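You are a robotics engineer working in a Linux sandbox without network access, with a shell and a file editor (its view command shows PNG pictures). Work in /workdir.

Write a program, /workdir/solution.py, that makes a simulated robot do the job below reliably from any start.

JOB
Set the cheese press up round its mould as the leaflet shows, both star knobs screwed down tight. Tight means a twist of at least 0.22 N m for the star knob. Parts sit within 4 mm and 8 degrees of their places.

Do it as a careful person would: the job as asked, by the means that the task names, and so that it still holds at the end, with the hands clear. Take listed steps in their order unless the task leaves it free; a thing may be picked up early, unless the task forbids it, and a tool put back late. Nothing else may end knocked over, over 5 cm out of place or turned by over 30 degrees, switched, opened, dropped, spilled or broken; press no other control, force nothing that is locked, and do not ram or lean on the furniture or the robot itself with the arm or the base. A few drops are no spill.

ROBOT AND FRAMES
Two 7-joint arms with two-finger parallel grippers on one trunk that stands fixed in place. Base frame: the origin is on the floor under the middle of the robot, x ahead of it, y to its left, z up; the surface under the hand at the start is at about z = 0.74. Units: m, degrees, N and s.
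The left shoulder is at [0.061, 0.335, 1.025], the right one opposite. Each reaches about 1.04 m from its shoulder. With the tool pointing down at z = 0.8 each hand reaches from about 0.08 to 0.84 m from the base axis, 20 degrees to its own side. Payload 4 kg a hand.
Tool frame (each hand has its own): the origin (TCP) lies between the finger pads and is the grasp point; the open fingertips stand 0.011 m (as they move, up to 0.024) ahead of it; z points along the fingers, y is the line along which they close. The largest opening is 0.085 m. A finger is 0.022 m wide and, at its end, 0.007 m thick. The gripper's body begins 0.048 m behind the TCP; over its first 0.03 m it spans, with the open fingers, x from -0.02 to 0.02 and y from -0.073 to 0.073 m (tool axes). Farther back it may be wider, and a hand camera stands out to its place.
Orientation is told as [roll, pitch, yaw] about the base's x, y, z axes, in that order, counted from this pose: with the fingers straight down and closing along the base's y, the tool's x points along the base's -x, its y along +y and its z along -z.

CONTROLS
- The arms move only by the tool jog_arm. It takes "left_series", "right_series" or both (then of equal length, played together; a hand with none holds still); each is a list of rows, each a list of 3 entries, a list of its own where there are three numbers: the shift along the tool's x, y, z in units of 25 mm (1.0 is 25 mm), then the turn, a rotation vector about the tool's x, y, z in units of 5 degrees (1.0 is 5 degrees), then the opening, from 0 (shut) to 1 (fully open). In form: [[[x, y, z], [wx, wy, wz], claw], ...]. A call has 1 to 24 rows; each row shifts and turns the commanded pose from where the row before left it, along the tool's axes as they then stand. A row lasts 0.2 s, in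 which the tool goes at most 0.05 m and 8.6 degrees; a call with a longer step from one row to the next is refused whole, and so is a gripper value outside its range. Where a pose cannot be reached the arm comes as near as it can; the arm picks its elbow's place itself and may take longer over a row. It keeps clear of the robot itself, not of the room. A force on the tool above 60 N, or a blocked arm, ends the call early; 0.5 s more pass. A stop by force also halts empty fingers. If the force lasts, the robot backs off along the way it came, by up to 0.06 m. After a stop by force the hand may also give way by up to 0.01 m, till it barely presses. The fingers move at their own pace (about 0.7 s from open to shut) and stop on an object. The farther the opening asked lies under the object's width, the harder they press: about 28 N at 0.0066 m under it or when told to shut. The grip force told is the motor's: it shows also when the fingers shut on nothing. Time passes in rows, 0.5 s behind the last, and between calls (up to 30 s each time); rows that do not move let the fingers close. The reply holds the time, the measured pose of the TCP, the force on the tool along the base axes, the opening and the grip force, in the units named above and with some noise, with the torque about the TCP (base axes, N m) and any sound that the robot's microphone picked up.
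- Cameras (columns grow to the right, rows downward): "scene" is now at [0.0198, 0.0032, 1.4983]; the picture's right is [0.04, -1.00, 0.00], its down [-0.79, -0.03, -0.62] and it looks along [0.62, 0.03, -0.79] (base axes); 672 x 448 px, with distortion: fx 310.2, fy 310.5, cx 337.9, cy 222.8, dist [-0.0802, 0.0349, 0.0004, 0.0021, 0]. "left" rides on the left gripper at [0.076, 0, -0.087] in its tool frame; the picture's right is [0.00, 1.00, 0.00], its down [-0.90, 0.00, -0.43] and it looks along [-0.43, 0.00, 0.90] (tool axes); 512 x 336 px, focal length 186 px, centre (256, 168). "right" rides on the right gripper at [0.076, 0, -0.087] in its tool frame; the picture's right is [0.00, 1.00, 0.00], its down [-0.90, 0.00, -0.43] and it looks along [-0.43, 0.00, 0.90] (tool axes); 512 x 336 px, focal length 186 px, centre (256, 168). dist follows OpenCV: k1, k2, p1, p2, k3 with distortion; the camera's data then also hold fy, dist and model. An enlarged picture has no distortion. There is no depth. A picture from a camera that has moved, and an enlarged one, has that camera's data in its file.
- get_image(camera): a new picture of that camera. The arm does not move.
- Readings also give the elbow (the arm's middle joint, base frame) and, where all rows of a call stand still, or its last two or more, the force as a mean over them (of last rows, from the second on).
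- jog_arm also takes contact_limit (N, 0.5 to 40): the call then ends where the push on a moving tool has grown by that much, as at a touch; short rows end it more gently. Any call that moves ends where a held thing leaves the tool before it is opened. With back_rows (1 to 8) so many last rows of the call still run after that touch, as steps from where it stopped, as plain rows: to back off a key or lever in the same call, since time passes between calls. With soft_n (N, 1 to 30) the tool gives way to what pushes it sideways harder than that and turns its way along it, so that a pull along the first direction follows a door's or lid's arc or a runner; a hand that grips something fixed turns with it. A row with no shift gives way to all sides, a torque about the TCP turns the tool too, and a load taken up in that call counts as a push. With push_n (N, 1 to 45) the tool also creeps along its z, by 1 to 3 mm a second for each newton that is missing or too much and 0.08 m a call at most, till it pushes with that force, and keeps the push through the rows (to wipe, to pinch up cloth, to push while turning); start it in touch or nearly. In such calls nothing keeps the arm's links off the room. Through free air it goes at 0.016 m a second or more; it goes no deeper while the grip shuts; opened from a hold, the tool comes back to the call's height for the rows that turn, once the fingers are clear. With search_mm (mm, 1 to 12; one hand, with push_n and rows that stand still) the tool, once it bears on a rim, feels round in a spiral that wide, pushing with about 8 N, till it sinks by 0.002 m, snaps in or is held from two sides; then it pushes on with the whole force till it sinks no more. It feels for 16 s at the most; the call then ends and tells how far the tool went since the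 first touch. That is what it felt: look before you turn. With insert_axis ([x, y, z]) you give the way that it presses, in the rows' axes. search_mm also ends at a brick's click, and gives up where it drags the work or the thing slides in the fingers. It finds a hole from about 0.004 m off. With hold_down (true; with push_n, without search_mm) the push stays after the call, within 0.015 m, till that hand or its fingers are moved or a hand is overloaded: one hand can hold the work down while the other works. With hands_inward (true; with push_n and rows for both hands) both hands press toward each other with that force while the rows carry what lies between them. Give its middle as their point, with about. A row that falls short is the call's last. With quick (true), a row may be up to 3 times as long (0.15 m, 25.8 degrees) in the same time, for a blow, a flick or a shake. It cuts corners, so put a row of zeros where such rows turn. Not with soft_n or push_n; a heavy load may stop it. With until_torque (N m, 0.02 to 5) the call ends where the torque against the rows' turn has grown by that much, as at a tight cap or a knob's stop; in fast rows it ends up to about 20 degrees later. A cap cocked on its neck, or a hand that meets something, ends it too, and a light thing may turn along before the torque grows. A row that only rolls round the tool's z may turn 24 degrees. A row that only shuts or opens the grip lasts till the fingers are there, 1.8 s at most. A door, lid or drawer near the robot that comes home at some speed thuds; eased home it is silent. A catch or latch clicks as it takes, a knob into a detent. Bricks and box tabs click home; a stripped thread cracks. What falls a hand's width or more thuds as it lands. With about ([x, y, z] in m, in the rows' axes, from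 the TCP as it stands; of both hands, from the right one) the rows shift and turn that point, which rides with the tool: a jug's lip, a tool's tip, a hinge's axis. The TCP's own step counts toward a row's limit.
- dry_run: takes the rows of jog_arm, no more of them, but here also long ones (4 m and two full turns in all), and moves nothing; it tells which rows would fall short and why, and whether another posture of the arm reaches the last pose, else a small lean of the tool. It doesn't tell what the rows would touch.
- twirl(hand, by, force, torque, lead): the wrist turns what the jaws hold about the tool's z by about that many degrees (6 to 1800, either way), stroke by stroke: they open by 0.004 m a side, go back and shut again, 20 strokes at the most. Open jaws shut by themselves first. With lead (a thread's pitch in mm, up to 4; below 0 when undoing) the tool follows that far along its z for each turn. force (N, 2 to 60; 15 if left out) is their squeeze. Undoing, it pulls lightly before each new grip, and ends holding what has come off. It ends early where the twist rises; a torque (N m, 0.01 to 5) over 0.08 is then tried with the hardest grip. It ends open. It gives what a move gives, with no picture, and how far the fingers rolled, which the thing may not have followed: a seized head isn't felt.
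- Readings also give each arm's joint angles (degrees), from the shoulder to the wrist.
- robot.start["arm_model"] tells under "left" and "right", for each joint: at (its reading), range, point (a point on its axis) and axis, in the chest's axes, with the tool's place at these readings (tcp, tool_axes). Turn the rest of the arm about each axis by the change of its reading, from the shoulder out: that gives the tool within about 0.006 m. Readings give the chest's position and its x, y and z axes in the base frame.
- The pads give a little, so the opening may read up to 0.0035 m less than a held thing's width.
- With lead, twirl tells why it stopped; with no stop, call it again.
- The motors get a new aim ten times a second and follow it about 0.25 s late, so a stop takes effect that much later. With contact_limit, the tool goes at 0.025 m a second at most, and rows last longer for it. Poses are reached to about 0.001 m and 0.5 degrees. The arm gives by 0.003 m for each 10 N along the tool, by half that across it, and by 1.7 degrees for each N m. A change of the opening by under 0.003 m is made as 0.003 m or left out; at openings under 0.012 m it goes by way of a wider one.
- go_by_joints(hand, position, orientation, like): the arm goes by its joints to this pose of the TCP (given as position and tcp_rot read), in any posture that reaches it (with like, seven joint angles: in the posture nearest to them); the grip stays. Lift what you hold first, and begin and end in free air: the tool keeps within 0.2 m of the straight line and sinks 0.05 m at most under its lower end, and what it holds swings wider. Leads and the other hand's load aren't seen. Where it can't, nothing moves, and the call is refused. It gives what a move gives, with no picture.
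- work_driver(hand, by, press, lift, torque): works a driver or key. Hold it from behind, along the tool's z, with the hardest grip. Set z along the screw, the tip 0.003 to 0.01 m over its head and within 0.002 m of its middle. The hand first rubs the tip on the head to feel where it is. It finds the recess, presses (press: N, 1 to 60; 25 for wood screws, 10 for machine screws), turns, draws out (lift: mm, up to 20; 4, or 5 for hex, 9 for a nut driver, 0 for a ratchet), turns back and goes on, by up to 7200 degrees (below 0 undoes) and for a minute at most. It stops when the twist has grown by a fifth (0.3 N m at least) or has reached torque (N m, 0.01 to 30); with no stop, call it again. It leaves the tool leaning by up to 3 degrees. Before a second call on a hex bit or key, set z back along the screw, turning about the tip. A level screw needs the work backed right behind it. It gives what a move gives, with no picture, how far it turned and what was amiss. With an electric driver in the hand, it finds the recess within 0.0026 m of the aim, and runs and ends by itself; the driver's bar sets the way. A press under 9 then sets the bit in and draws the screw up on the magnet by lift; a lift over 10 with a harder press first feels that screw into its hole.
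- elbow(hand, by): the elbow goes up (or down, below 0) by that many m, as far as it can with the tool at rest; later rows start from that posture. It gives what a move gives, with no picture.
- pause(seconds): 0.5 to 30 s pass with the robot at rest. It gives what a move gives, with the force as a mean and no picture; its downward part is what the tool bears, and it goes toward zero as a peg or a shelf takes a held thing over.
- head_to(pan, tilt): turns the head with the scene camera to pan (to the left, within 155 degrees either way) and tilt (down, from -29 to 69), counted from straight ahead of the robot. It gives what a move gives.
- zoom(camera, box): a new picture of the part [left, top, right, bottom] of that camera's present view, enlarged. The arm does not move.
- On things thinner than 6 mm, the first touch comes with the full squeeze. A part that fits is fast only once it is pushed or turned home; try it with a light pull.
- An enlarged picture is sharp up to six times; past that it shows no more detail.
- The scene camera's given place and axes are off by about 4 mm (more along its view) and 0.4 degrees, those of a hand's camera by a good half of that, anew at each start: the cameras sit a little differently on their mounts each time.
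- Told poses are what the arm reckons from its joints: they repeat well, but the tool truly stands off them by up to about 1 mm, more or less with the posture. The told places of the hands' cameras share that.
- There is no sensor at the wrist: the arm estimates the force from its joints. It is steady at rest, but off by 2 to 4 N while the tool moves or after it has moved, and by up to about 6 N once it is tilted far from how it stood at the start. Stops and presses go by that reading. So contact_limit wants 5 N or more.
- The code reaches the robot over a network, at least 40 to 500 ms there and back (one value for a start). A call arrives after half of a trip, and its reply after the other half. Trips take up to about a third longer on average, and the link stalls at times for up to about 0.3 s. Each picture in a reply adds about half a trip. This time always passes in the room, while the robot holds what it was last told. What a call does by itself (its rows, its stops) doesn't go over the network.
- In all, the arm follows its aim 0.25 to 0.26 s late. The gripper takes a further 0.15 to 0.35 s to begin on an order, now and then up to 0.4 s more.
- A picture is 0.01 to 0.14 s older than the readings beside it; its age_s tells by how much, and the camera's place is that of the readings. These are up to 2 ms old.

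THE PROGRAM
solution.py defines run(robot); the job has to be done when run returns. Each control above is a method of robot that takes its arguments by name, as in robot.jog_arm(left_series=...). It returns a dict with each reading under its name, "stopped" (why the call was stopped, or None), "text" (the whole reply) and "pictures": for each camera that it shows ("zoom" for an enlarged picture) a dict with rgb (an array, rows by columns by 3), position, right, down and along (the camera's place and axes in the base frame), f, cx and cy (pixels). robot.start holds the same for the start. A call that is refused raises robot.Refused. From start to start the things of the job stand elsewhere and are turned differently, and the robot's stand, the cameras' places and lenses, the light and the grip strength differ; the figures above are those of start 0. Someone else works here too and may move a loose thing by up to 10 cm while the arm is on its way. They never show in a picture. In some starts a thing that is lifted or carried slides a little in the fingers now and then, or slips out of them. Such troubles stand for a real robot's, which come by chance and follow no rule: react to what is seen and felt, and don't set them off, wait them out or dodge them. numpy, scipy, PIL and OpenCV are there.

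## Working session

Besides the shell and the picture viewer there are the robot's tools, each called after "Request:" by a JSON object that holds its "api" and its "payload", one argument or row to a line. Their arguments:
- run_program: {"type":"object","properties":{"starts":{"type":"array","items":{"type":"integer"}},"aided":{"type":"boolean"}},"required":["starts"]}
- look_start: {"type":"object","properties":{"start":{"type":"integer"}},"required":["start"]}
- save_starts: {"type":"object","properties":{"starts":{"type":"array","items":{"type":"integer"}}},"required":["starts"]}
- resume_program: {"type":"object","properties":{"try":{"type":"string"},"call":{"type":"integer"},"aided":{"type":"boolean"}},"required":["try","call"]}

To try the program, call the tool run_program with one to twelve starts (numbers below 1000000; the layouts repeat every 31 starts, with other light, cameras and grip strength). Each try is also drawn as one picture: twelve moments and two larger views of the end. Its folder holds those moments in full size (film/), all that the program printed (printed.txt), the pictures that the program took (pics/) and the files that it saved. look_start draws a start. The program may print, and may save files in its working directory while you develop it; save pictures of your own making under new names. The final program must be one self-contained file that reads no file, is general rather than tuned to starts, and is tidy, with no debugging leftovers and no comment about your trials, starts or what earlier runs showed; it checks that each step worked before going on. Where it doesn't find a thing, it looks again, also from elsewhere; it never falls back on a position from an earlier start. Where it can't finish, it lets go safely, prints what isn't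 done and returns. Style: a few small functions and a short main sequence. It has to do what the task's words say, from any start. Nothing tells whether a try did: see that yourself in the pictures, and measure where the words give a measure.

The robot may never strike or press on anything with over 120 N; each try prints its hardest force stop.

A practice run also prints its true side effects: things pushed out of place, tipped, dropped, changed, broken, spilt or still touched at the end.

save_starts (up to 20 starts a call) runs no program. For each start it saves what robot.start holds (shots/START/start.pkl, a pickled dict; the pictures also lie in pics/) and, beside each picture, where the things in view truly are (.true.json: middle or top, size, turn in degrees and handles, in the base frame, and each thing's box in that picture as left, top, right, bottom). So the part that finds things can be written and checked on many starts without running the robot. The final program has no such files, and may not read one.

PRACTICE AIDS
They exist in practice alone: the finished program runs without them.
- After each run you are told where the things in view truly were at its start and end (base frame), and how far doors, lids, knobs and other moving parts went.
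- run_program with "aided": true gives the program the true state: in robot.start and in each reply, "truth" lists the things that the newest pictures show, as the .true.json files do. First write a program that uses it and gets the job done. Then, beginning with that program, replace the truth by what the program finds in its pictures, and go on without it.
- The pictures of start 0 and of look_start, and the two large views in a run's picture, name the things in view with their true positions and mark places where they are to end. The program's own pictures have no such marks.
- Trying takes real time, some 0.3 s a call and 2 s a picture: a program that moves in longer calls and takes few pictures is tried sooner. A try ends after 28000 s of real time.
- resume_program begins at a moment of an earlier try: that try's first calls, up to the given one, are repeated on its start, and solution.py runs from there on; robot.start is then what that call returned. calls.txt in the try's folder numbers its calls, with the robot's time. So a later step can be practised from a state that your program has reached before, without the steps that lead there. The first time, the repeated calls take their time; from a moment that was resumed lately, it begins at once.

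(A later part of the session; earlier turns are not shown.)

View /tmp/m.png

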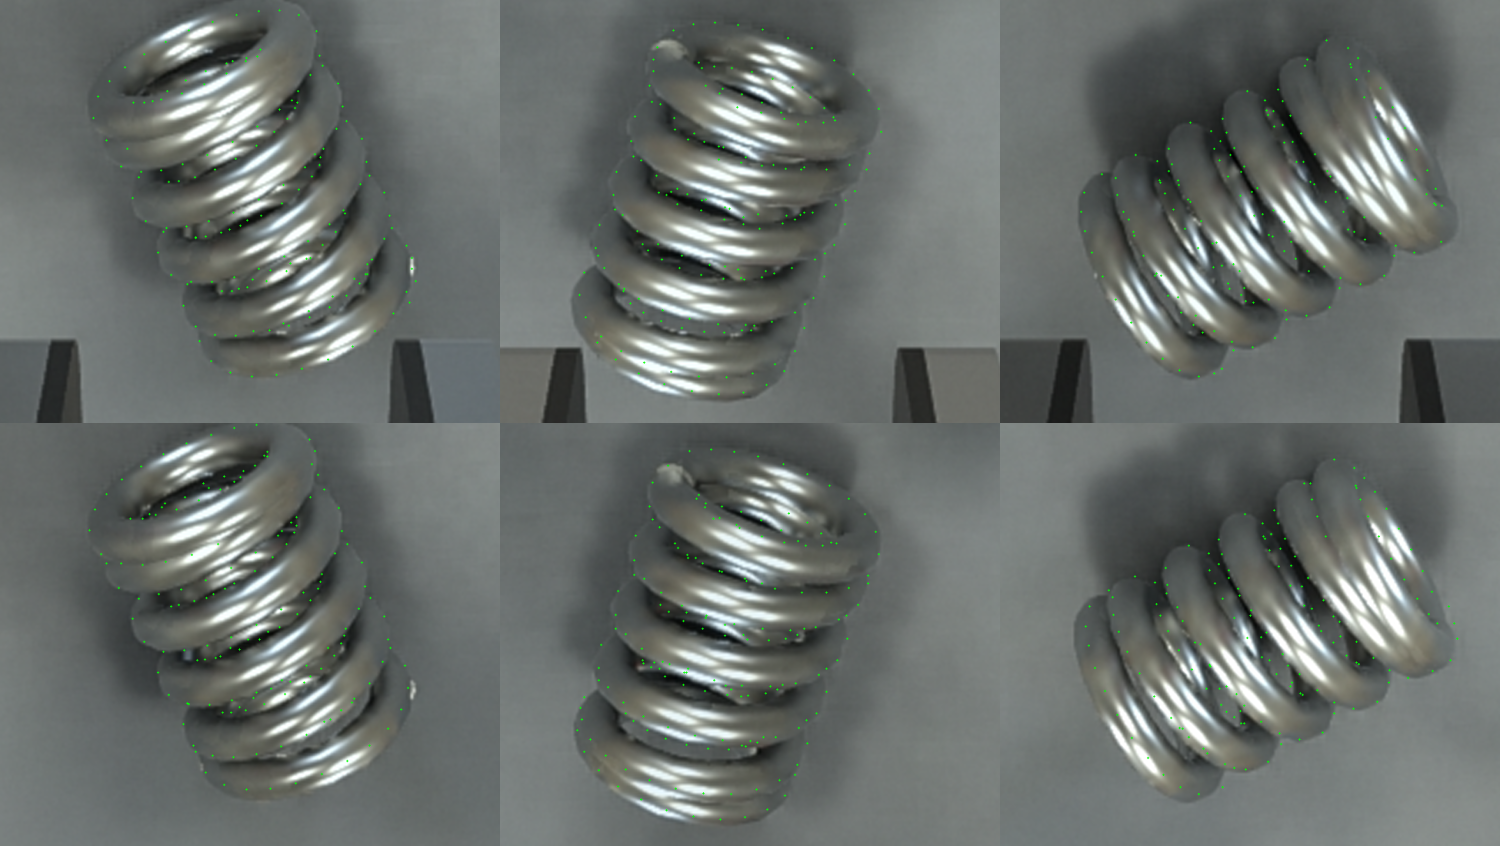

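```bash
cd /workdir/dev && wc -l *.py | tail -30 && cat a_geom.py b_view.py c_fit.py
```

```text
    31 e3.py
   207 e_arm.py
   189 f_plan.py
    35 fitdims.py
   131 g_find.py
   648 h_job.py
    53 lib0.py
    36 meas.py
    12 mont.py
    14 p.py
     5 s.py
     1 state.py
     6 t.py
    22 u.py
    10 undef.py
    12 vm.py
    20 x1.py
    69 x10.py
    31 x2.py
    35 x3.py
    11 x4.py
    23 x5.py
    21 x6.py
    15 x7.py
    43 x8.py
   100 x9.py
    46 xk.py
    70 y_aided.py
    50 z_dev.py
  2501 total
"""Sets the cheese press up round its mould in the leaflet's order, and screws both star knobs down tight.

Each part is found by fitting its shape to the edges in the pictures, carried to its seat, and looked at there.
Lengths are in mm, angles in degrees, poses are 4x4 matrices.
"""
from contextlib import suppress
from copy import copy
from dataclasses import dataclass
from functools import cache, partial
from itertools import product, zip_longest

import cv2
import numpy as np
from numpy.linalg import inv
from scipy.spatial.transform import Rotation

X, Y, Z = np.eye(3)


# ---------------------------------------------------------------- poses

def unit(v):
    return v / np.maximum(np.linalg.norm(v, axis=-1, keepdims=True), 1e-9)


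def frame(at=(0, 0, 0), axes=np.eye(3)):
    pose = np.eye(4)
    pose[:3, :3], pose[:3, 3] = axes, at
    return pose


def turn(vector):
    return frame(axes=Rotation.from_rotvec(vector, degrees=True).as_matrix())


def turn_of(pose):
    return Rotation.from_matrix(pose[:3, :3]).as_rotvec(degrees=True)


def apply(pose, points):
    return np.asarray(points, float) @ pose[:3, :3].T + pose[:3, 3]


def nudged(pose, shift=(0, 0, 0), vector=(0, 0, 0)):
    """The pose shifted, and turned about its own origin, along the outer axes."""
    return frame(pose[:3, 3] + shift, turn(vector)[:3, :3] @ pose[:3, :3])


def raised(pose, height):
    return frame(pose[:3, 3] + height * Z, pose[:3, :3])


def difference(pose, other):
    """The shift and the turn that lead from the other pose to this one."""
    return np.r_[pose[:3, 3] - other[:3, 3], turn_of(pose @ inv(other))]


def angle(a, b):
    return np.degrees(np.arccos(np.clip(unit(a) @ unit(b), -1, 1)))


def heading(v):
    return np.degrees(np.arctan2(v[1], v[0]))


def spaced(first, last, longest):
    return np.linspace(first, last, 1 + int(np.ceil(abs(last - first) / longest)))


# ---------------------------------------------------------------- shapes

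@dataclass
class Shape:
    """Edges are rows of (point, tangent, radius): with a radius, the outline of a round bar."""
    edges: np.ndarray
    distance: callable

    def __add__(self, other):
        return Shape(np.vstack([self.edges, other.edges]),
                     lambda p: np.minimum(self.distance(p), other.distance(p)))

    def placed(self, pose):
        edges = np.c_[apply(pose, self.edges[:, :3]), self.edges[:, 3:6] @ pose[:3, :3].T, self.edges[:, 6]]
        back = inv(pose)
        return Shape(edges, lambda p: self.distance(apply(back, p)))


def path(points, radius=0):
    middles, tangents = (points[1:] + points[:-1]) / 2, unit(np.diff(points, axis=0))
    return np.vstack([np.c_[middles, tangents, np.full(len(middles), r)] for r in {radius, -radius}])


def line(a, b, radius=0, step=3):
    return path(np.linspace(a, b, 2 + int(np.linalg.norm(np.subtract(a, b)) / step)), radius)


def circle(radius, z, x=0, wave=lambda a: 1):
    a = np.radians(np.arange(-.5, 360))
    rows = path(np.c_[x + radius * wave(a) * np.cos(a), radius * wave(a) * np.sin(a), np.full(len(a), z)])
    return rows[::12 if radius < 7 else 6 if radius < 25 else 4]


def revolved(profile, wave=lambda a: 1):
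    """A solid turned from a closed (radius, height) profile that runs outward along its underside first."""
    corners = np.array(profile, float)
    low = np.array([-4, corners[:, 1].min() - 4])
    high = corners.max(0) + 4
    mask = np.zeros(((high - low) * 8).astype(int)[::-1] + 1, np.uint8)
    drawn = np.where([True, False] & (corners == 0), low, corners)
    cv2.fillPoly(mask, [np.round((drawn - low) * 8).astype(np.int32)], 1)
    table = (cv2.distanceTransform(1 - mask, cv2.DIST_L2, 5) - cv2.distanceTransform(mask, cv2.DIST_L2, 5)) / 8

    def distance(p):
        r, z = np.hypot(p[..., 0], p[..., 1]) / wave(np.arctan2(p[..., 1], p[..., 0])), p[..., 2]
        near_r, near_z = np.minimum(r, high[0] - .2), np.clip(z, low[1], high[1] - .2)
        inner = table[((near_z - low[1]) * 8 + .5).astype(int), ((near_r - low[0]) * 8 + .5).astype(int)]
        return inner + np.hypot(r - near_r, z - near_z)

    edges = [circle(r, z, wave=wave) for r, z in corners if r > 0]
    edges += [line((0, 0, z0), (0, 0, z1), r0, 1.5) for (r0, z0), (r1, z1) in zip(corners, corners[1:])
              if r0 == r1 and z1 > z0 + 4 and wave(0) == 1]
    return Shape(np.vstack(edges), distance)


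def box(size, rounding=0):
    half = np.array(size) / 2
    corners = np.array(list(product((-1, 1), repeat=3))) * (half - rounding)
    edges = [line(a, b, rounding, 3 if np.abs(a - b).sum() < 40 else 6) for a, b in product(corners, corners)
             if (a != b).sum() == 1 and a.sum() < b.sum()]

    def distance(p):
        out = np.abs(p) - half + rounding
        return np.linalg.norm(np.maximum(out, 0), axis=-1) + np.minimum(out.max(-1), 0) - rounding

    return Shape(np.vstack(edges), distance)


def block(low, high, rounding=0):
    return box(np.subtract(high, low), rounding).placed(frame(np.add(low, high) / 2))


def with_edges(shape, *edges):
    return Shape(np.vstack([shape.edges, *edges]), shape.distance)


def coil(radius, wire, turns, heights):
    """A spring whose wire is at the given heights after the given numbers of turns."""
    t = np.linspace(0, turns[-1], int(24 * turns[-1]) + 1)
    points = np.c_[radius * np.cos(2 * np.pi * t), radius * np.sin(2 * np.pi * t), np.interp(t, turns, heights)]

    def distance(p):
        laps = np.arctan2(p[..., 1], p[..., 0])[..., None] / (2 * np.pi) % 1 + np.arange(np.ceil(turns[-1]))
        gap = np.abs(np.interp(laps, turns, heights) - p[..., 2:]).min(-1)
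        return np.hypot(np.hypot(p[..., 0], p[..., 1]) - radius, gap) - wire

    return Shape(path(points, wire), distance)


# ---------------------------------------------------------------- pictures

class View:
    """A picture with the pose of its camera, and whatever may stand in front of the things sought."""

    def __init__(self, picture, pose, screens=(), faint=.15):
        self.rgb, self.pose, self.screens, self.faint = picture["rgb"], pose, screens, faint
        self.f, self.centre = picture["f"], np.array([picture["cx"], picture["cy"]]) - .5
        tone = cv2.GaussianBlur(np.sqrt(self.rgb.astype(np.float32) + 8), (0, 0), 1)
        self.slope = [cv2.Sobel(tone, -1, 1, 0) / 8, cv2.Sobel(tone, -1, 0, 1) / 8]
        self.lines = self.thin_lines()

    def thin_lines(self):
        """For each pixel on an edge, the cosine and sine of twice its direction, times its clearness."""
        gx, gy = self.slope
        both = np.dstack([(gx * gx - gy * gy).sum(2), 2 * (gx * gy).sum(2)])
        power = np.linalg.norm(both, axis=2)
        way = np.arctan2(both[..., 1], both[..., 0]) / 2
        step = np.dstack([np.cos(way), np.sin(way)])
        grid = np.dstack(np.meshgrid(np.arange(power.shape[1]), np.arange(power.shape[0])))
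        ridge = (power >= sample(power, grid + step)) & (power > sample(power, grid - step))
        floor = self.faint ** 2 + 6 * np.percentile(power, 35)
        return (both * (ridge / (power + floor))[..., None]).astype(np.float32)

    def past(self, others, part):
        """The same view, knowing that the other parts may hide this one."""
        sight = np.linspace(part.middle, self.pose[:3, 3], 30)
        view = copy(self)
        view.screens = [*self.screens, *(o for o in others if o.distance(sight).min() < part.radius)]
        return view

    def project(self, points, shifts=None):
        """The points' pixels; with shifts, a row of them for each shift."""
        q = np.moveaxis(apply(inv(self.pose), points), -1, 0)
        if shifts is not None:
            q = q[:, None].astype(np.float32) + (shifts @ self.pose[:3, :3]).T[..., None].astype(np.float32)
        depth = np.maximum(q[2], 1) / self.f
        return np.stack([q[0] / depth + float(self.centre[0]), q[1] / depth + float(self.centre[1])], -1)

    def scale(self, point):
        """Pixels for each mm at that point."""
        return self.f / apply(inv(self.pose), point)[2]

    def on_level(self, pixels, z):
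        rays = np.insert((np.asarray(pixels) - self.centre) / self.f, 2, 1, axis=-1) @ self.pose[:3, :3].T
        return self.pose[:3, 3] + rays * (z - self.pose[2, 3]) / rays[..., 2:]

    def outline(self, shape, pose):
        """The shape's edge points that show in this picture, with their pixels and their normals there.
        Of points that fall together, one is kept."""
        eye = apply(inv(pose), self.pose[:3, 3])
        points, tangents, radii = shape.edges[:, :3], shape.edges[:, 3:6], shape.edges[:, 6:]
        sight = eye - points
        side = unit(np.cross(tangents, sight))
        toward = np.cross(side, tangents)
        share = radii / np.maximum((toward * sight).sum(1, keepdims=True), 1.01 * np.abs(radii) + 1e-9)
        points = points + radii * (side * np.sqrt(1 - share ** 2) + toward * share)
        pixels = self.project(apply(pose, points))
        keep = ((pixels > 3) & (pixels < np.array(self.rgb.shape[1::-1]) - 4)).all(1)
        points, tangents, pixels = points[keep], tangents[keep], pixels[keep]
        rays = points[:, None] + unit(eye - points)[:, None] * np.geomspace(1, 110, 34)[:, None]
        keep = shape.distance(rays).min(1, initial=9) > -.25
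        for screen in self.screens:
            keep[keep] = in_sight(apply(pose, points[keep]), self.pose[:3, 3], screen)
        cells = np.floor(pixels[keep] / (.7 * self.scale(apply(pose, shape.edges[0, :3])))) @ (1, 1e5)
        keep = np.flatnonzero(keep)[np.sort(np.unique(cells, return_index=True)[1])]
        points, pixels = points[keep], pixels[keep]
        along = unit(self.project(apply(pose, points + .1 * tangents[keep])) - pixels)
        return apply(pose, points), pixels, along[:, ::-1] * (1, -1)

    def nearest_edges(self, pixels, normals, reach):
        """How far along each normal the best edge lies, and how clear it is."""
        steps = np.arange(-np.ceil(reach) - 1, np.ceil(reach) + 2)
        spots = pixels[:, None] + normals[:, None] * steps[:, None]
        along = normals[:, None, ::-1] * (1, -1)
        gx, gy = (sum(sample(g, spots + k * along) for k in (-2, 0, 2)) / 3 for g in self.slope)
        nx, ny = normals[:, None, :1], normals[:, None, 1:]
        across = np.linalg.norm(gx * nx + gy * ny, axis=2)
        slanted = np.linalg.norm(gx * ny - gy * nx, axis=2)[:, 1:-1]
        before, here, after = across[:, :-2], across[:, 1:-1], across[:, 2:]
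        peak = (here >= before) & (here > after) & (here > 2 * slanted)
        offset = steps[1:-1] + np.where(peak, (before - after) / np.minimum(before - 2 * here + after, -1e-9) / 2, 0)
        clear = peak * here ** 2 / (here ** 2 + self.faint ** 2)
        best = np.arange(len(pixels)), (clear * np.exp(-(offset / reach) ** 2)).argmax(1)
        return offset[best], clear[best]


def in_sight(points, eye, screen):
    """Which of the points the screen does not hide from the eye."""
    way, span = unit(eye - points), np.linalg.norm(eye - points, axis=1)
    gone, clear = np.ones(len(points)), np.ones(len(points), bool)
    while (going := np.flatnonzero(clear & (gone < span))).size:
        room = screen.distance(points[going] + way[going] * gone[going, None])
        clear[going] = room > .3
        gone[going] += np.maximum(room, 3)
    return clear


def sample(image, spots):
    """The image's values at rows of pixels."""
    return np.concatenate([cv2.remap(image, some.astype(np.float32), None, cv2.INTER_LINEAR)
                           for some in np.split(spots, range(30000, len(spots), 30000))])


# ---------------------------------------------------------------- fitting shapes to pictures

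def edge_equations(shape, pose, view, reach):
    """Weighted rows that tie a shift and a turn of the pose to the edges seen within reach mm."""
    points, pixels, normals = view.outline(shape, pose)
    if len(points) == 0:
        return np.zeros((0, 6)), np.zeros(0)
    reach = max(reach * view.scale(points.mean(0)), 1.5)
    offset, clear = view.nearest_edges(pixels, normals, reach)
    depth = apply(inv(view.pose), points)[:, 2:]
    pull = np.c_[normals * view.f, -(normals * (pixels - view.centre)).sum(1)] / depth @ view.pose[:3, :3].T
    rows = np.c_[pull, np.radians(np.cross(points - pose[:3, 3], pull))]
    weight = np.sqrt(clear) / (1 + (2.5 * offset / reach) ** 2) / (reach / 1.5)
    return rows * weight[:, None], offset * weight


def refine(shape, pose, views, stiffness, reaches):
    """Pull the pose onto the edges; the 6x6 stiffness holds it back toward where it began."""
    first = pose
    for reach in reaches:
        moved = difference(pose, first)
        rows, offsets = zip(*(edge_equations(shape, pose, view, reach) for view in views))
        step = np.linalg.lstsq(np.vstack([*rows, stiffness]), np.concatenate([*offsets, -stiffness @ moved]))[0]
        pose = nudged(pose, step[:3], step[3:])
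    return pose


def stiff(shifts, turns, axes=np.eye(3)):
    """Stiffness for the given spreads of shift and turn along the given axes."""
    spreads = np.r_[np.ones(3) * shifts, np.ones(3) * turns]
    return np.kron(np.eye(2), axes.T) / spreads[:, None]


def hits(shape, pose, views):
    """For each of the shape's visible edge points, how well the pictures show it."""
    found = [np.zeros(8)]
    for view in views:
        points, pixels, normals = view.outline(shape, pose)
        if len(points):
            slack = max(.3 * view.scale(points.mean(0)), 1)
            offset, clear = view.nearest_edges(pixels, normals, slack)
            found.append(clear * np.exp(-(offset / slack) ** 2))
    return np.concatenate(found)


def evidence(shape, pose, views):
    """How many more of the shape's edge points the pictures show than chance would."""
    return (hits(shape, pose, views) - .24).sum()


def matches(shape, guesses, views, shifts, blur):
    """How well the shape meets the pictures' edges, for each guessed pose moved by each shift."""
    totals, counts = np.zeros((len(guesses), len(shifts))), np.full((len(guesses), 1), 8)
    for view in views:
        shrink = min(1, 1.2 / (blur * view.scale(guesses[0][:3, 3])))
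        lines = cv2.resize(view.lines, None, fx=shrink, fy=shrink, interpolation=cv2.INTER_AREA)
        lines = cv2.GaussianBlur(lines, (0, 0), 1.2) / shrink
        for i, pose in enumerate(guesses):
            points, _, normals = view.outline(shape, pose)
            if len(points) == 0:
                continue
            some = slice(None, None, 1 + len(points) // 140)
            nx, ny = normals[some].T.astype(np.float32)
            for batch in (slice(j, j + 500) for j in range(0, len(shifts), 500)):
                found = sample(lines, (view.project(points[some], shifts[batch]) + .5) * shrink - .5)
                match = found[..., 0] * (nx * nx - ny * ny) + found[..., 1] * (2 * nx * ny)
                totals[i, batch] += np.clip(match, -.1, .3).mean(1) * len(points)
            counts[i] += len(points)
    return totals / counts


def peaks(values, places, apart, count):
    """The indices of the highest values whose places lie so far apart."""
    values = values.copy()
    for _ in range(count):
        best = values.argmax()
        if values[best] > -np.inf:
            yield best
        values[np.linalg.norm(places - places[best], axis=1) < apart] = -np.inf


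def grid(reach, step, axes=np.eye(3)):
    marks = [np.arange(-(r // step), r // step + 1) * step for r in reach]
    return np.stack(np.meshgrid(*marks), -1).reshape(-1, 3) @ axes.T


def locate(shape, guesses, views, shifts, stiffness, blur=1.2, tries=6):
    """The pose near one of the guesses that suits the pictures best, and the share of its edges that they show."""
    found = [(values[i], nudged(pose, shifts[i]))
             for pose, values in zip(guesses, matches(shape, guesses, views, shifts, blur))
             for i in peaks(values, shifts, 3 * blur, 3)]
    starts = [guesses[0], *(pose for _, pose in sorted(found, key=lambda f: -f[0])[:tries])]
    reaches = np.geomspace(2 * max(blur, 1.2), .3, 7)
    poses = [refine(shape, pose, views, stiffness, reaches) for pose in starts]
    best = refine(shape, max(poses, key=lambda pose: evidence(shape, pose, views)), views, stiffness, reaches[2:])
    return best, hits(shape, best, views).mean()
```

```bash
cd /workdir/dev && cat d_parts.py e_arm.py
```

```text
# ---------------------------------------------------------------- the parts

TABLE, BOARD, RESTS, PLATE, ROD_X, ROD_TOP = 740, 750, 758, 770, 82.3, 168
KNOB_SEAT, PITCH, TURNS = 156.5, 1.25, 6

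# Redness, blueness, brightness and busyness against the board's grey, in the order of finding.
TONES = {"mould": (.04, -.09, .33, .03), "follower": (-.37, .32, -.3, .04),
         "tray": (.01, -.02, -.17, .01), "dark bar": (.29, -.22, -.6, .12), "pale bar": (.19, -.34, 0, .12),
         "pusher block": (.37, -.34, -.78, .06), "pin": (.8, -.02, -.9, .18), "knob": (.08, -.18, -.6, .17),
         "spring cup": (.03, -.02, -.94, .18), "spring": (.03, -.03, -.22, .23)}


@dataclass(eq=False)
class Part:
    """Grips are (cost, pose of the fingertips in the part), tilts the ways in which it may rest.
    The part fits the same every spin degrees."""
    name: str
    shape: Shape
    width: float = 0
    grips: list = ()
    tilts: tuple = (0,)
    spin: int = 15
    pose: np.ndarray = None

    def __post_init__(self):
        points = self.shape.edges[:, :3]
        self.height = points[:, 2].max()
        self.radius = np.linalg.norm(points - self.height / 2 * Z, axis=1).max() + 2

    @property
    def middle(self):
        return apply(self.pose, self.height / 2 * Z)

    def distance(self, points):
        return self.shape.distance(apply(inv(self.pose), points))

    def upended(self, pose):
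        return pose @ frame((30.1 if self.name == "spring" else self.height) * Z) @ turn(180 * X)

    def twins(self):
        """The poses in which the part looks as it does now; a spring may be used either way up."""
        return [self.pose, self.upended(self.pose)] if self.name == "spring" else [self.pose]


def pinches(low, shifts=(0,), leans=(0, 12, -12, 22, -22, 33, -33, 45, -45)):
    """Grips from above, leaning about the closing line, with the pads' lowest corner at the given height."""
    grips = []
    for lean, shift in product(leans, shifts):
        side = np.sign(lean) or 1
        corner = frame((side * (11 * (1 - abs(lean) / 45) + shift), 0, low)) @ turn(lean * Y) @ turn(180 * X)
        grips.append((abs(lean) / 15 + abs(shift) / 12, corner @ frame((-side * 11, 0, 0))))
    return grips


def side_pinches(part):
    """Grips across the part's middle, also from its side and from beneath, with which it can be turned over."""
    return [((6 - depth + abs(up)) / 4, frame((part.height / 2 + up) * Z) @ turn(side * lean * Y) @ turn(180 * X) @ frame(depth * Z))
            for side, lean, up, depth in product((1, -1), (45, 68, 90, 112, 135), (0, 3, -3), (6, 2.5))]


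def star(depth):
    return lambda a: 1 - depth * (1 - np.cos(6 * a)) / 2


def make_plate(pose=None):
    return Part("plate", block((-105, -62, 0), (105, 62, 20), 2.3), pose=pose)


def make_base():
    rod = revolved([(0, 26), (3.85, 26), (3.85, 166.7), (3, ROD_TOP), (0, ROD_TOP)])
    ring = revolved([(46.5, 20), (50, 20), (50, 25), (48, 25), (46.5, 23.5)])
    return Part("base", make_plate().shape + ring + rod.placed(frame(ROD_X * X)) + rod.placed(frame(-ROD_X * X)), spin=180)


def make_tray():
    shape = revolved([(0, 0), (44.6, 0), (52, 20), (49.3, 20), (42.4, 4.7), (38.4, 4.7), (38.4, 8.5),
                      (36.8, 8.5), (35.5, 4.7), (0, 4.7)])
    wall = frame((0, 46.4, 9.5)) @ turn(-22 * X)
    grips = [(cost, wall @ grip) for cost, grip in pinches(0, leans=(0, 12, -12, 22, -22))]
    return Part("tray", shape, 3.5, grips, (0, 8))


def make_mould():
    shape = revolved([(0, 0), (35, 0), (35, 50), (32.45, 50), (32.45, 29.3), (0, 29.3)])
    return Part("mould", shape, 70, pinches(27), (0, 12, 90))


def make_follower():
    shape = revolved([(0, 0), (30, 0), (31, 1), (31, 7), (30, 8), (10, 8), (10, 30.6), (8.6, 32), (0, 32)])
    return Part("follower", shape, 20, pinches(15), (0, 14))


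def make_pusher():
    shape = revolved([(11.5, 0), (19.4, 0), (20, .6), (20, 33.4), (19.4, 34), (0, 34), (0, 24), (10.5, 24), (10.5, 1)])
    return Part("pusher block", shape, 40, pinches(16), (0, 14, 28, 90))


def make_bar(name, height, middle):
    holes = [circle(r, z, x) for x, r in ((-ROD_X, 4.78), (0, middle), (ROD_X, 4.78)) for z in (0, height)]
    shape = with_edges(block((-102, -14, 0), (102, 14, height)), *holes)
    grips = [(cost + extra, grip) for extra, low in ((0, 2), (2, 6)) for cost, grip in pinches(low, range(-60, 61, 20))]
    return Part(name, shape, 28, grips, (0, 13, 26), 180)


def make_cup():
    shape = revolved([(4.6, 0), (13.7, 0), (14, .3), (14, 10), (12.5, 10), (11.55, 9), (11.55, 4), (5.4, 4), (4.6, 3.1)])
    return Part("spring cup", shape, 28, pinches(1.7, (0, 3)), (0, 18, 36, 90))


def make_spring():
    return Part("spring", coil(8.83, 2.05, [0, 1, 5, 6], [2.45, 3.2, 26.8, 27.7]), 21.8, pinches(9, (0, 7)), (0, 25, 90))


def make_pin():
    shape = revolved([(0, 0), (3, 0), (3.8, .9), (3.8, 63.1), (3, 64), (0, 64)])
    shape.edges = shape.edges[np.abs(shape.edges[:, 2] - 63.1) > .01]
    bands = [circle(3.8, z + side) for z in (46, 51, 56) for side in (-.6, .6)]
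    return Part("pin", with_edges(shape, *bands), 7.6, pinches(42, (0, 12.5)), (0, 90))


def make_knob():
    grip = revolved([(4.28, 6.4), (16.7, 6.4), (18.1, 7.8), (18.1, 17.6), (16.7, 19), (4.28, 19)], star(.145))
    grip.edges = grip.edges[np.hypot(*grip.edges[:, :2].T) > 6]
    hub = revolved([(4.28, 0), (9, 0), (9, 6.4), (4.28, 6.4)])
    shape = with_edges(grip + hub, circle(9.8, 19, wave=star(.18)), circle(4.28, 19))
    return Part("knob", shape, 33, pinches(6, (0, 3)), (0, 14, 30, 90))


def make_board():
    """The parts board with its rests, pegs and pin holder, and the table under it."""
    shape = block((-390, -150, 0), (390, 150, 10))
    for x, y in product((-55, 55), (62, 112)):
        shape += block((x - 3, y - 18, 10), (x + 3, y + 18, 18))
    for x, y, radius, top in ((-255, 25, 5.5, 20), (255, 25, 5.5, 20), (-190, 5, 11, 24)):
        shape += revolved([(0, 10), (radius, 10), (radius, top), (0, top)]).placed(frame((x, y, 0)))
    return Part("board", shape + Shape(np.zeros((0, 7)), lambda p: p[..., 2]), spin=180)


def make_leaflet():
    return Part("leaflet", block((-210, -6, 0), (210, 6, 325)))


# ---------------------------------------------------------------- the arms

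MOUNT = frame((76, 0, -87)) @ turn(-25.4 * Y) @ turn(90 * Z)
UPPER_ARM, FOREARM, WRIST, OPEN = 420.8, 314.4, 309.5, 85


def fingertip(width):
    """How far the fingertips stand ahead of the TCP at that opening."""
    return np.sqrt(57.5 ** 2 - (width / 2 - 5.7) ** 2) - 33


@cache
def pad():
    """A finger's end, with the middle of its inner tip edge at the origin."""
    a = np.radians(np.arange(0, 91, 15))
    arc = (6.15, -4.8) + 4.8 * np.c_[np.cos(a), np.sin(a)]
    edges = [line((6.15, 0, -4.8), (6.15, 6.65, -4.8), 4.8, .4), line((10.95, 1.55, -37.45), (10.95, 6.65, -37.45), 0, .4)]
    for y in (0, 1.55, 6.65):
        edges.append(line((-6.15, y, 0), (6.15, y, 0), 0, 1))
        for side in (1, -1):
            edges += [path(np.c_[side * arc[:, 0], np.full(len(a), y), arc[:, 1]]),
                      line((side * 10.95, y, -37.45), (side * 10.95, y, -4.8), 0, 1.5)]
    slab, corners = block((-10.95, 0, -37.45), (10.95, 6.65, 0)), block((-10.95, -99, -99), (10.95, 99, 0), 4.8)
    return Shape(np.vstack(edges), lambda p: np.maximum(slab.distance(p), corners.distance(p)))


def pair(shape):
    return shape + shape.placed(frame(axes=np.diag([1., -1, 1])))


@cache
def fingers(width):
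    finger = Shape(pad().edges[::3], pad().distance) + block((-9, 6.5, -38), (9, 13, -11)) + block((-20, 0, -58), (20, 33, -38))
    link = block((-21, 7, -90), (21, width / 2 + 36, min(fingertip(width) - 50, -33)))
    return pair(finger.placed(frame((0, width / 2, fingertip(width)))) + link) + block((-24, -10, -90), (24, 10, -57))


@cache
def gripper(width):
    """The whole hand, with some room to spare round its body and its camera."""
    body = block((-45, -50, -150), (45, 50, -76), 12) + block((-54, -54, -370), (54, 54, -130), 30)
    return fingers(width) + body + block((40, -30, -130), (108, 30, -70), 8)


def camera_pose(picture):
    axes = Rotation.from_matrix(np.transpose([picture[key] for key in ("right", "down", "along")]))
    return frame(np.array(picture["position"]) * 1000, axes.as_matrix())


def zoom(robot, camera, lens, point, radius):
    """An enlarged picture round a point that is given in the camera's axes."""
    size = np.array(lens["rgb"].shape[1::-1])
    scale = lens["f"] / max(point[2], 1)
    half = size * np.clip(radius * scale / size[1], 1 / 12, 1 / 2)
    middle = np.clip(point[:2] * scale + (lens["cx"], lens["cy"]), half, size - half)
    return robot.zoom(camera=camera, box=np.r_[middle - half, middle + half].tolist())["pictures"]["zoom"]


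def swing(pose):
    """The turn that leans the tool from pointing straight down."""
    return unit(np.cross(-Z, pose[:3, 2])) * angle(-Z, pose[:3, 2])


def hand_pose(position, lean, twist):
    return frame(position) @ turn(lean) @ turn(twist * Z) @ turn(180 * X)


class Trouble(Exception):
    """A step did not go as meant."""


class Arm:
    """The pose is where the tool is read to be, the aim where it was last sent.
    The hold is the load's pose in the tool, the source the tool's pose as it took the load.
    Shunned poses are those in which something has gone wrong."""

    def __init__(self, robot, name, side):
        self.robot, self.name, self.side = robot, name, side
        self.shoulder = np.array([61, 335 * side, 1025])
        self.width, self.mount, self.load, self.hold, self.source = OPEN, MOUNT, None, None, None
        self.shunned = []
        self.read(robot.start)
        self.lens = robot.start["pictures"][name]
        self.lens_offset = difference(camera_pose(self.lens), self.pose @ MOUNT)[:3]

    def read(self, reply):
        axes = Rotation.from_euler("xyz", reply[self.name + "_tcp_rot"], degrees=True).as_matrix()
        self.pose = self.aim = frame(np.array(reply[self.name + "_position"]) * 1000, axes) @ turn(180 * Y)
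        self.opening = reply[self.name + "_opening"] * 1000
        self.elbow = np.array(reply[self.name + "_elbow"]) * 1000 - self.shoulder
        self.force = np.array(reply[self.name + "_contact_force"])  #DEV
        self.moment = np.array(reply[self.name + "_moment"])  #DEV

    def call(self, control, **arguments):
        try:
            reply = getattr(self.robot, control)(**arguments)
        except self.robot.Refused as refusal:
            raise Trouble(f"the {self.name} arm refused to move: {refusal}")
        self.read(reply)
        dev_call(self, control, arguments, reply)  #DEV
        if self.load and (self.opening < max(self.load.width - 5.5, 1.2) or "left the tool" in str(reply["stopped"])):
            part, self.load = self.load, None
            part.pose = None
            raise Trouble(f"the {part.name} slipped out")
        return reply

    def strain(self, pose):
        """Near zero where the arm is at ease, infinite where it cannot go."""
        wrist = apply(pose, -WRIST * Z) - self.shoulder
        span, along = np.linalg.norm(wrist), unit(wrist)
        if not 310 < span < 724:
            return np.inf
        share = (UPPER_ARM ** 2 - FOREARM ** 2 + span ** 2) / (2 * span)
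        elbow = share * along + np.sqrt(UPPER_ARM ** 2 - share ** 2) * unit(Z - along * along[2])
        forearm = (wrist - elbow) @ pose[:3, :3]
        bend, roll, lean = angle(forearm, Z), abs(heading(forearm)), angle(pose[:3, 2], -Z)
        across = -self.side * (wrist[1] + self.shoulder[1])
        if not 15 < bend < 112 or roll > 155 or lean > 58 or across > 200:
            return np.inf
        excess = np.array([(span - 680) / 20, (380 - span) / 50, (bend - 100) / 8, (35 - bend) / 10,
                           (roll - 110) / 35, (lean - 20) / 25, across / 100])
        alike = sum(np.abs(pose - other)[:3, :3].max() < .4 and np.abs(pose - other)[:2, 3].max() < 60 for other in self.shunned)
        return (np.maximum(excess, 0) ** 2).sum() + 1.5 * alike

    def raise_elbow(self):
        """Bring the elbow back to the top of its circle, from which it drifts as the arm moves."""
        along = unit(apply(self.pose, -WRIST * Z) - self.shoulder)
        out, up = (v - along * (v @ along) for v in (self.elbow, Z))
        if angle(out, up) > 16:
            before = self.pose  #DEV
            self.call("elbow", hand=self.name, by=(np.linalg.norm(out) * unit(up)[2] - out[2]) / 1000)
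            note("  elbow", self.name, angle(out, up), angle(self.elbow - along * (self.elbow @ along), up), difference(self.pose, before))  #DEV

    def twist(self, pose):
        """The camera's heading round the tool, counted so that it never passes the wrist's stop."""
        outward = heading(pose[:3, 3] - self.shoulder)
        return outward + (heading((turn(-swing(pose)) @ pose)[:3, 0]) - outward + 180) % 360 - 180

    def route(self, corners, step=30):
        """The poses, one for each row, on straight lines through the corners."""
        poses = []
        for ends in zip(corners, corners[1:]):
            first, last = (np.r_[pose[:3, 3], swing(pose), self.twist(pose)] for pose in ends)
            shift, lean, twist = (np.linalg.norm(change) for change in np.split(last - first, [3, 6]))
            count = int(np.ceil(max(shift / step, (lean + twist) / 8)))
            poses += [hand_pose(v[:3], v[3:6], v[6]) for v in np.linspace(first, last, count + 1)[1:]]
        return poses

    def play(self, poses, **options):
        steps = [inv(a) @ b for a, b in zip([self.aim, *poses], poses)]
        rows = [[(step[:3, 3] / 25).tolist(), (turn_of(step) / 5).tolist(), self.width / OPEN] for step in steps]
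        return not self.call("jog_arm", **{self.name + "_series": rows}, **options)["stopped"]

    def follow(self, poses, **options):
        """Play one row for each pose; true if nothing stopped the arm or held it back."""
        for some in (poses[i:i + 24] for i in range(0, len(poses), 24)):
            if not self.play(some, **options):
                return False
            if np.linalg.norm(difference(self.pose, some[-1])) > 3.5:
                note("    LAG", self.name, difference(self.pose, some[-1]), self.force)  #DEV
                self.play([self.aim] * 3)
            error = difference(self.pose, some[-1])
            if np.linalg.norm(error) < 3.5:
                self.aim = nudged(some[-1], error[:3] / 6, error[3:] / 6)
            else: note("    OFF", self.name, error, DEV["joints"], [l[:200] for l in DEV["text"].split("\n") if ": [" not in l and not l.startswith(("left_", "right_", "time_s"))])  #DEV
            if np.linalg.norm(error) > 8:
                return False
        return True

    def move(self, *corners, step=30, **options):
        return self.follow(self.route([self.aim, *corners], step) + [corners[-1]], **options)

    def settle(self, goal):
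        """Make up for what the last move fell short of its goal."""
        if np.linalg.norm(difference(self.pose, goal)) > 1.6:
            note("    resync", difference(self.pose, goal))  #DEV
            self.aim = self.pose
            self.move(goal, goal)

    def grip(self, width):
        self.width = float(np.clip(width, 0, OPEN))
        self.follow([self.aim] * 4)

    def calibrate(self):
        """Find how the camera sits on its mount from the look of the open fingers; true if they were seen."""
        points = apply(inv(MOUNT), [(0, -45, -3), (0, 45, -3)])
        views = [View(zoom(self.robot, self.name, self.lens, point, 25), MOUNT) for point in points]
        pads = pair(pad().placed(frame((0, 42.65, 10.95))))
        pose, score = locate(pads, [np.eye(4)], views, grid((8, 8, 10), 1), stiff(5, .1), 1)
        note("calibrated", self.name, score, difference(inv(pose) @ MOUNT, MOUNT))  #DEV
        if score > .55:
            self.mount = inv(pose) @ MOUNT
        return score > .55

    def placed(self, picture):
        """The tool's pose as this picture of its camera was taken."""
        return nudged(camera_pose(picture), -self.lens_offset) @ inv(MOUNT)

    def look(self, point, radius):
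        picture = zoom(self.robot, self.name, self.lens, apply(inv(self.pose @ self.mount), point), radius)
        tool = self.placed(picture)
        view = View(picture, tool @ self.mount, [fingers(round(self.opening)).placed(tool)])
        view.tool = tool
        view.opening = self.opening  #DEV
        return view
```

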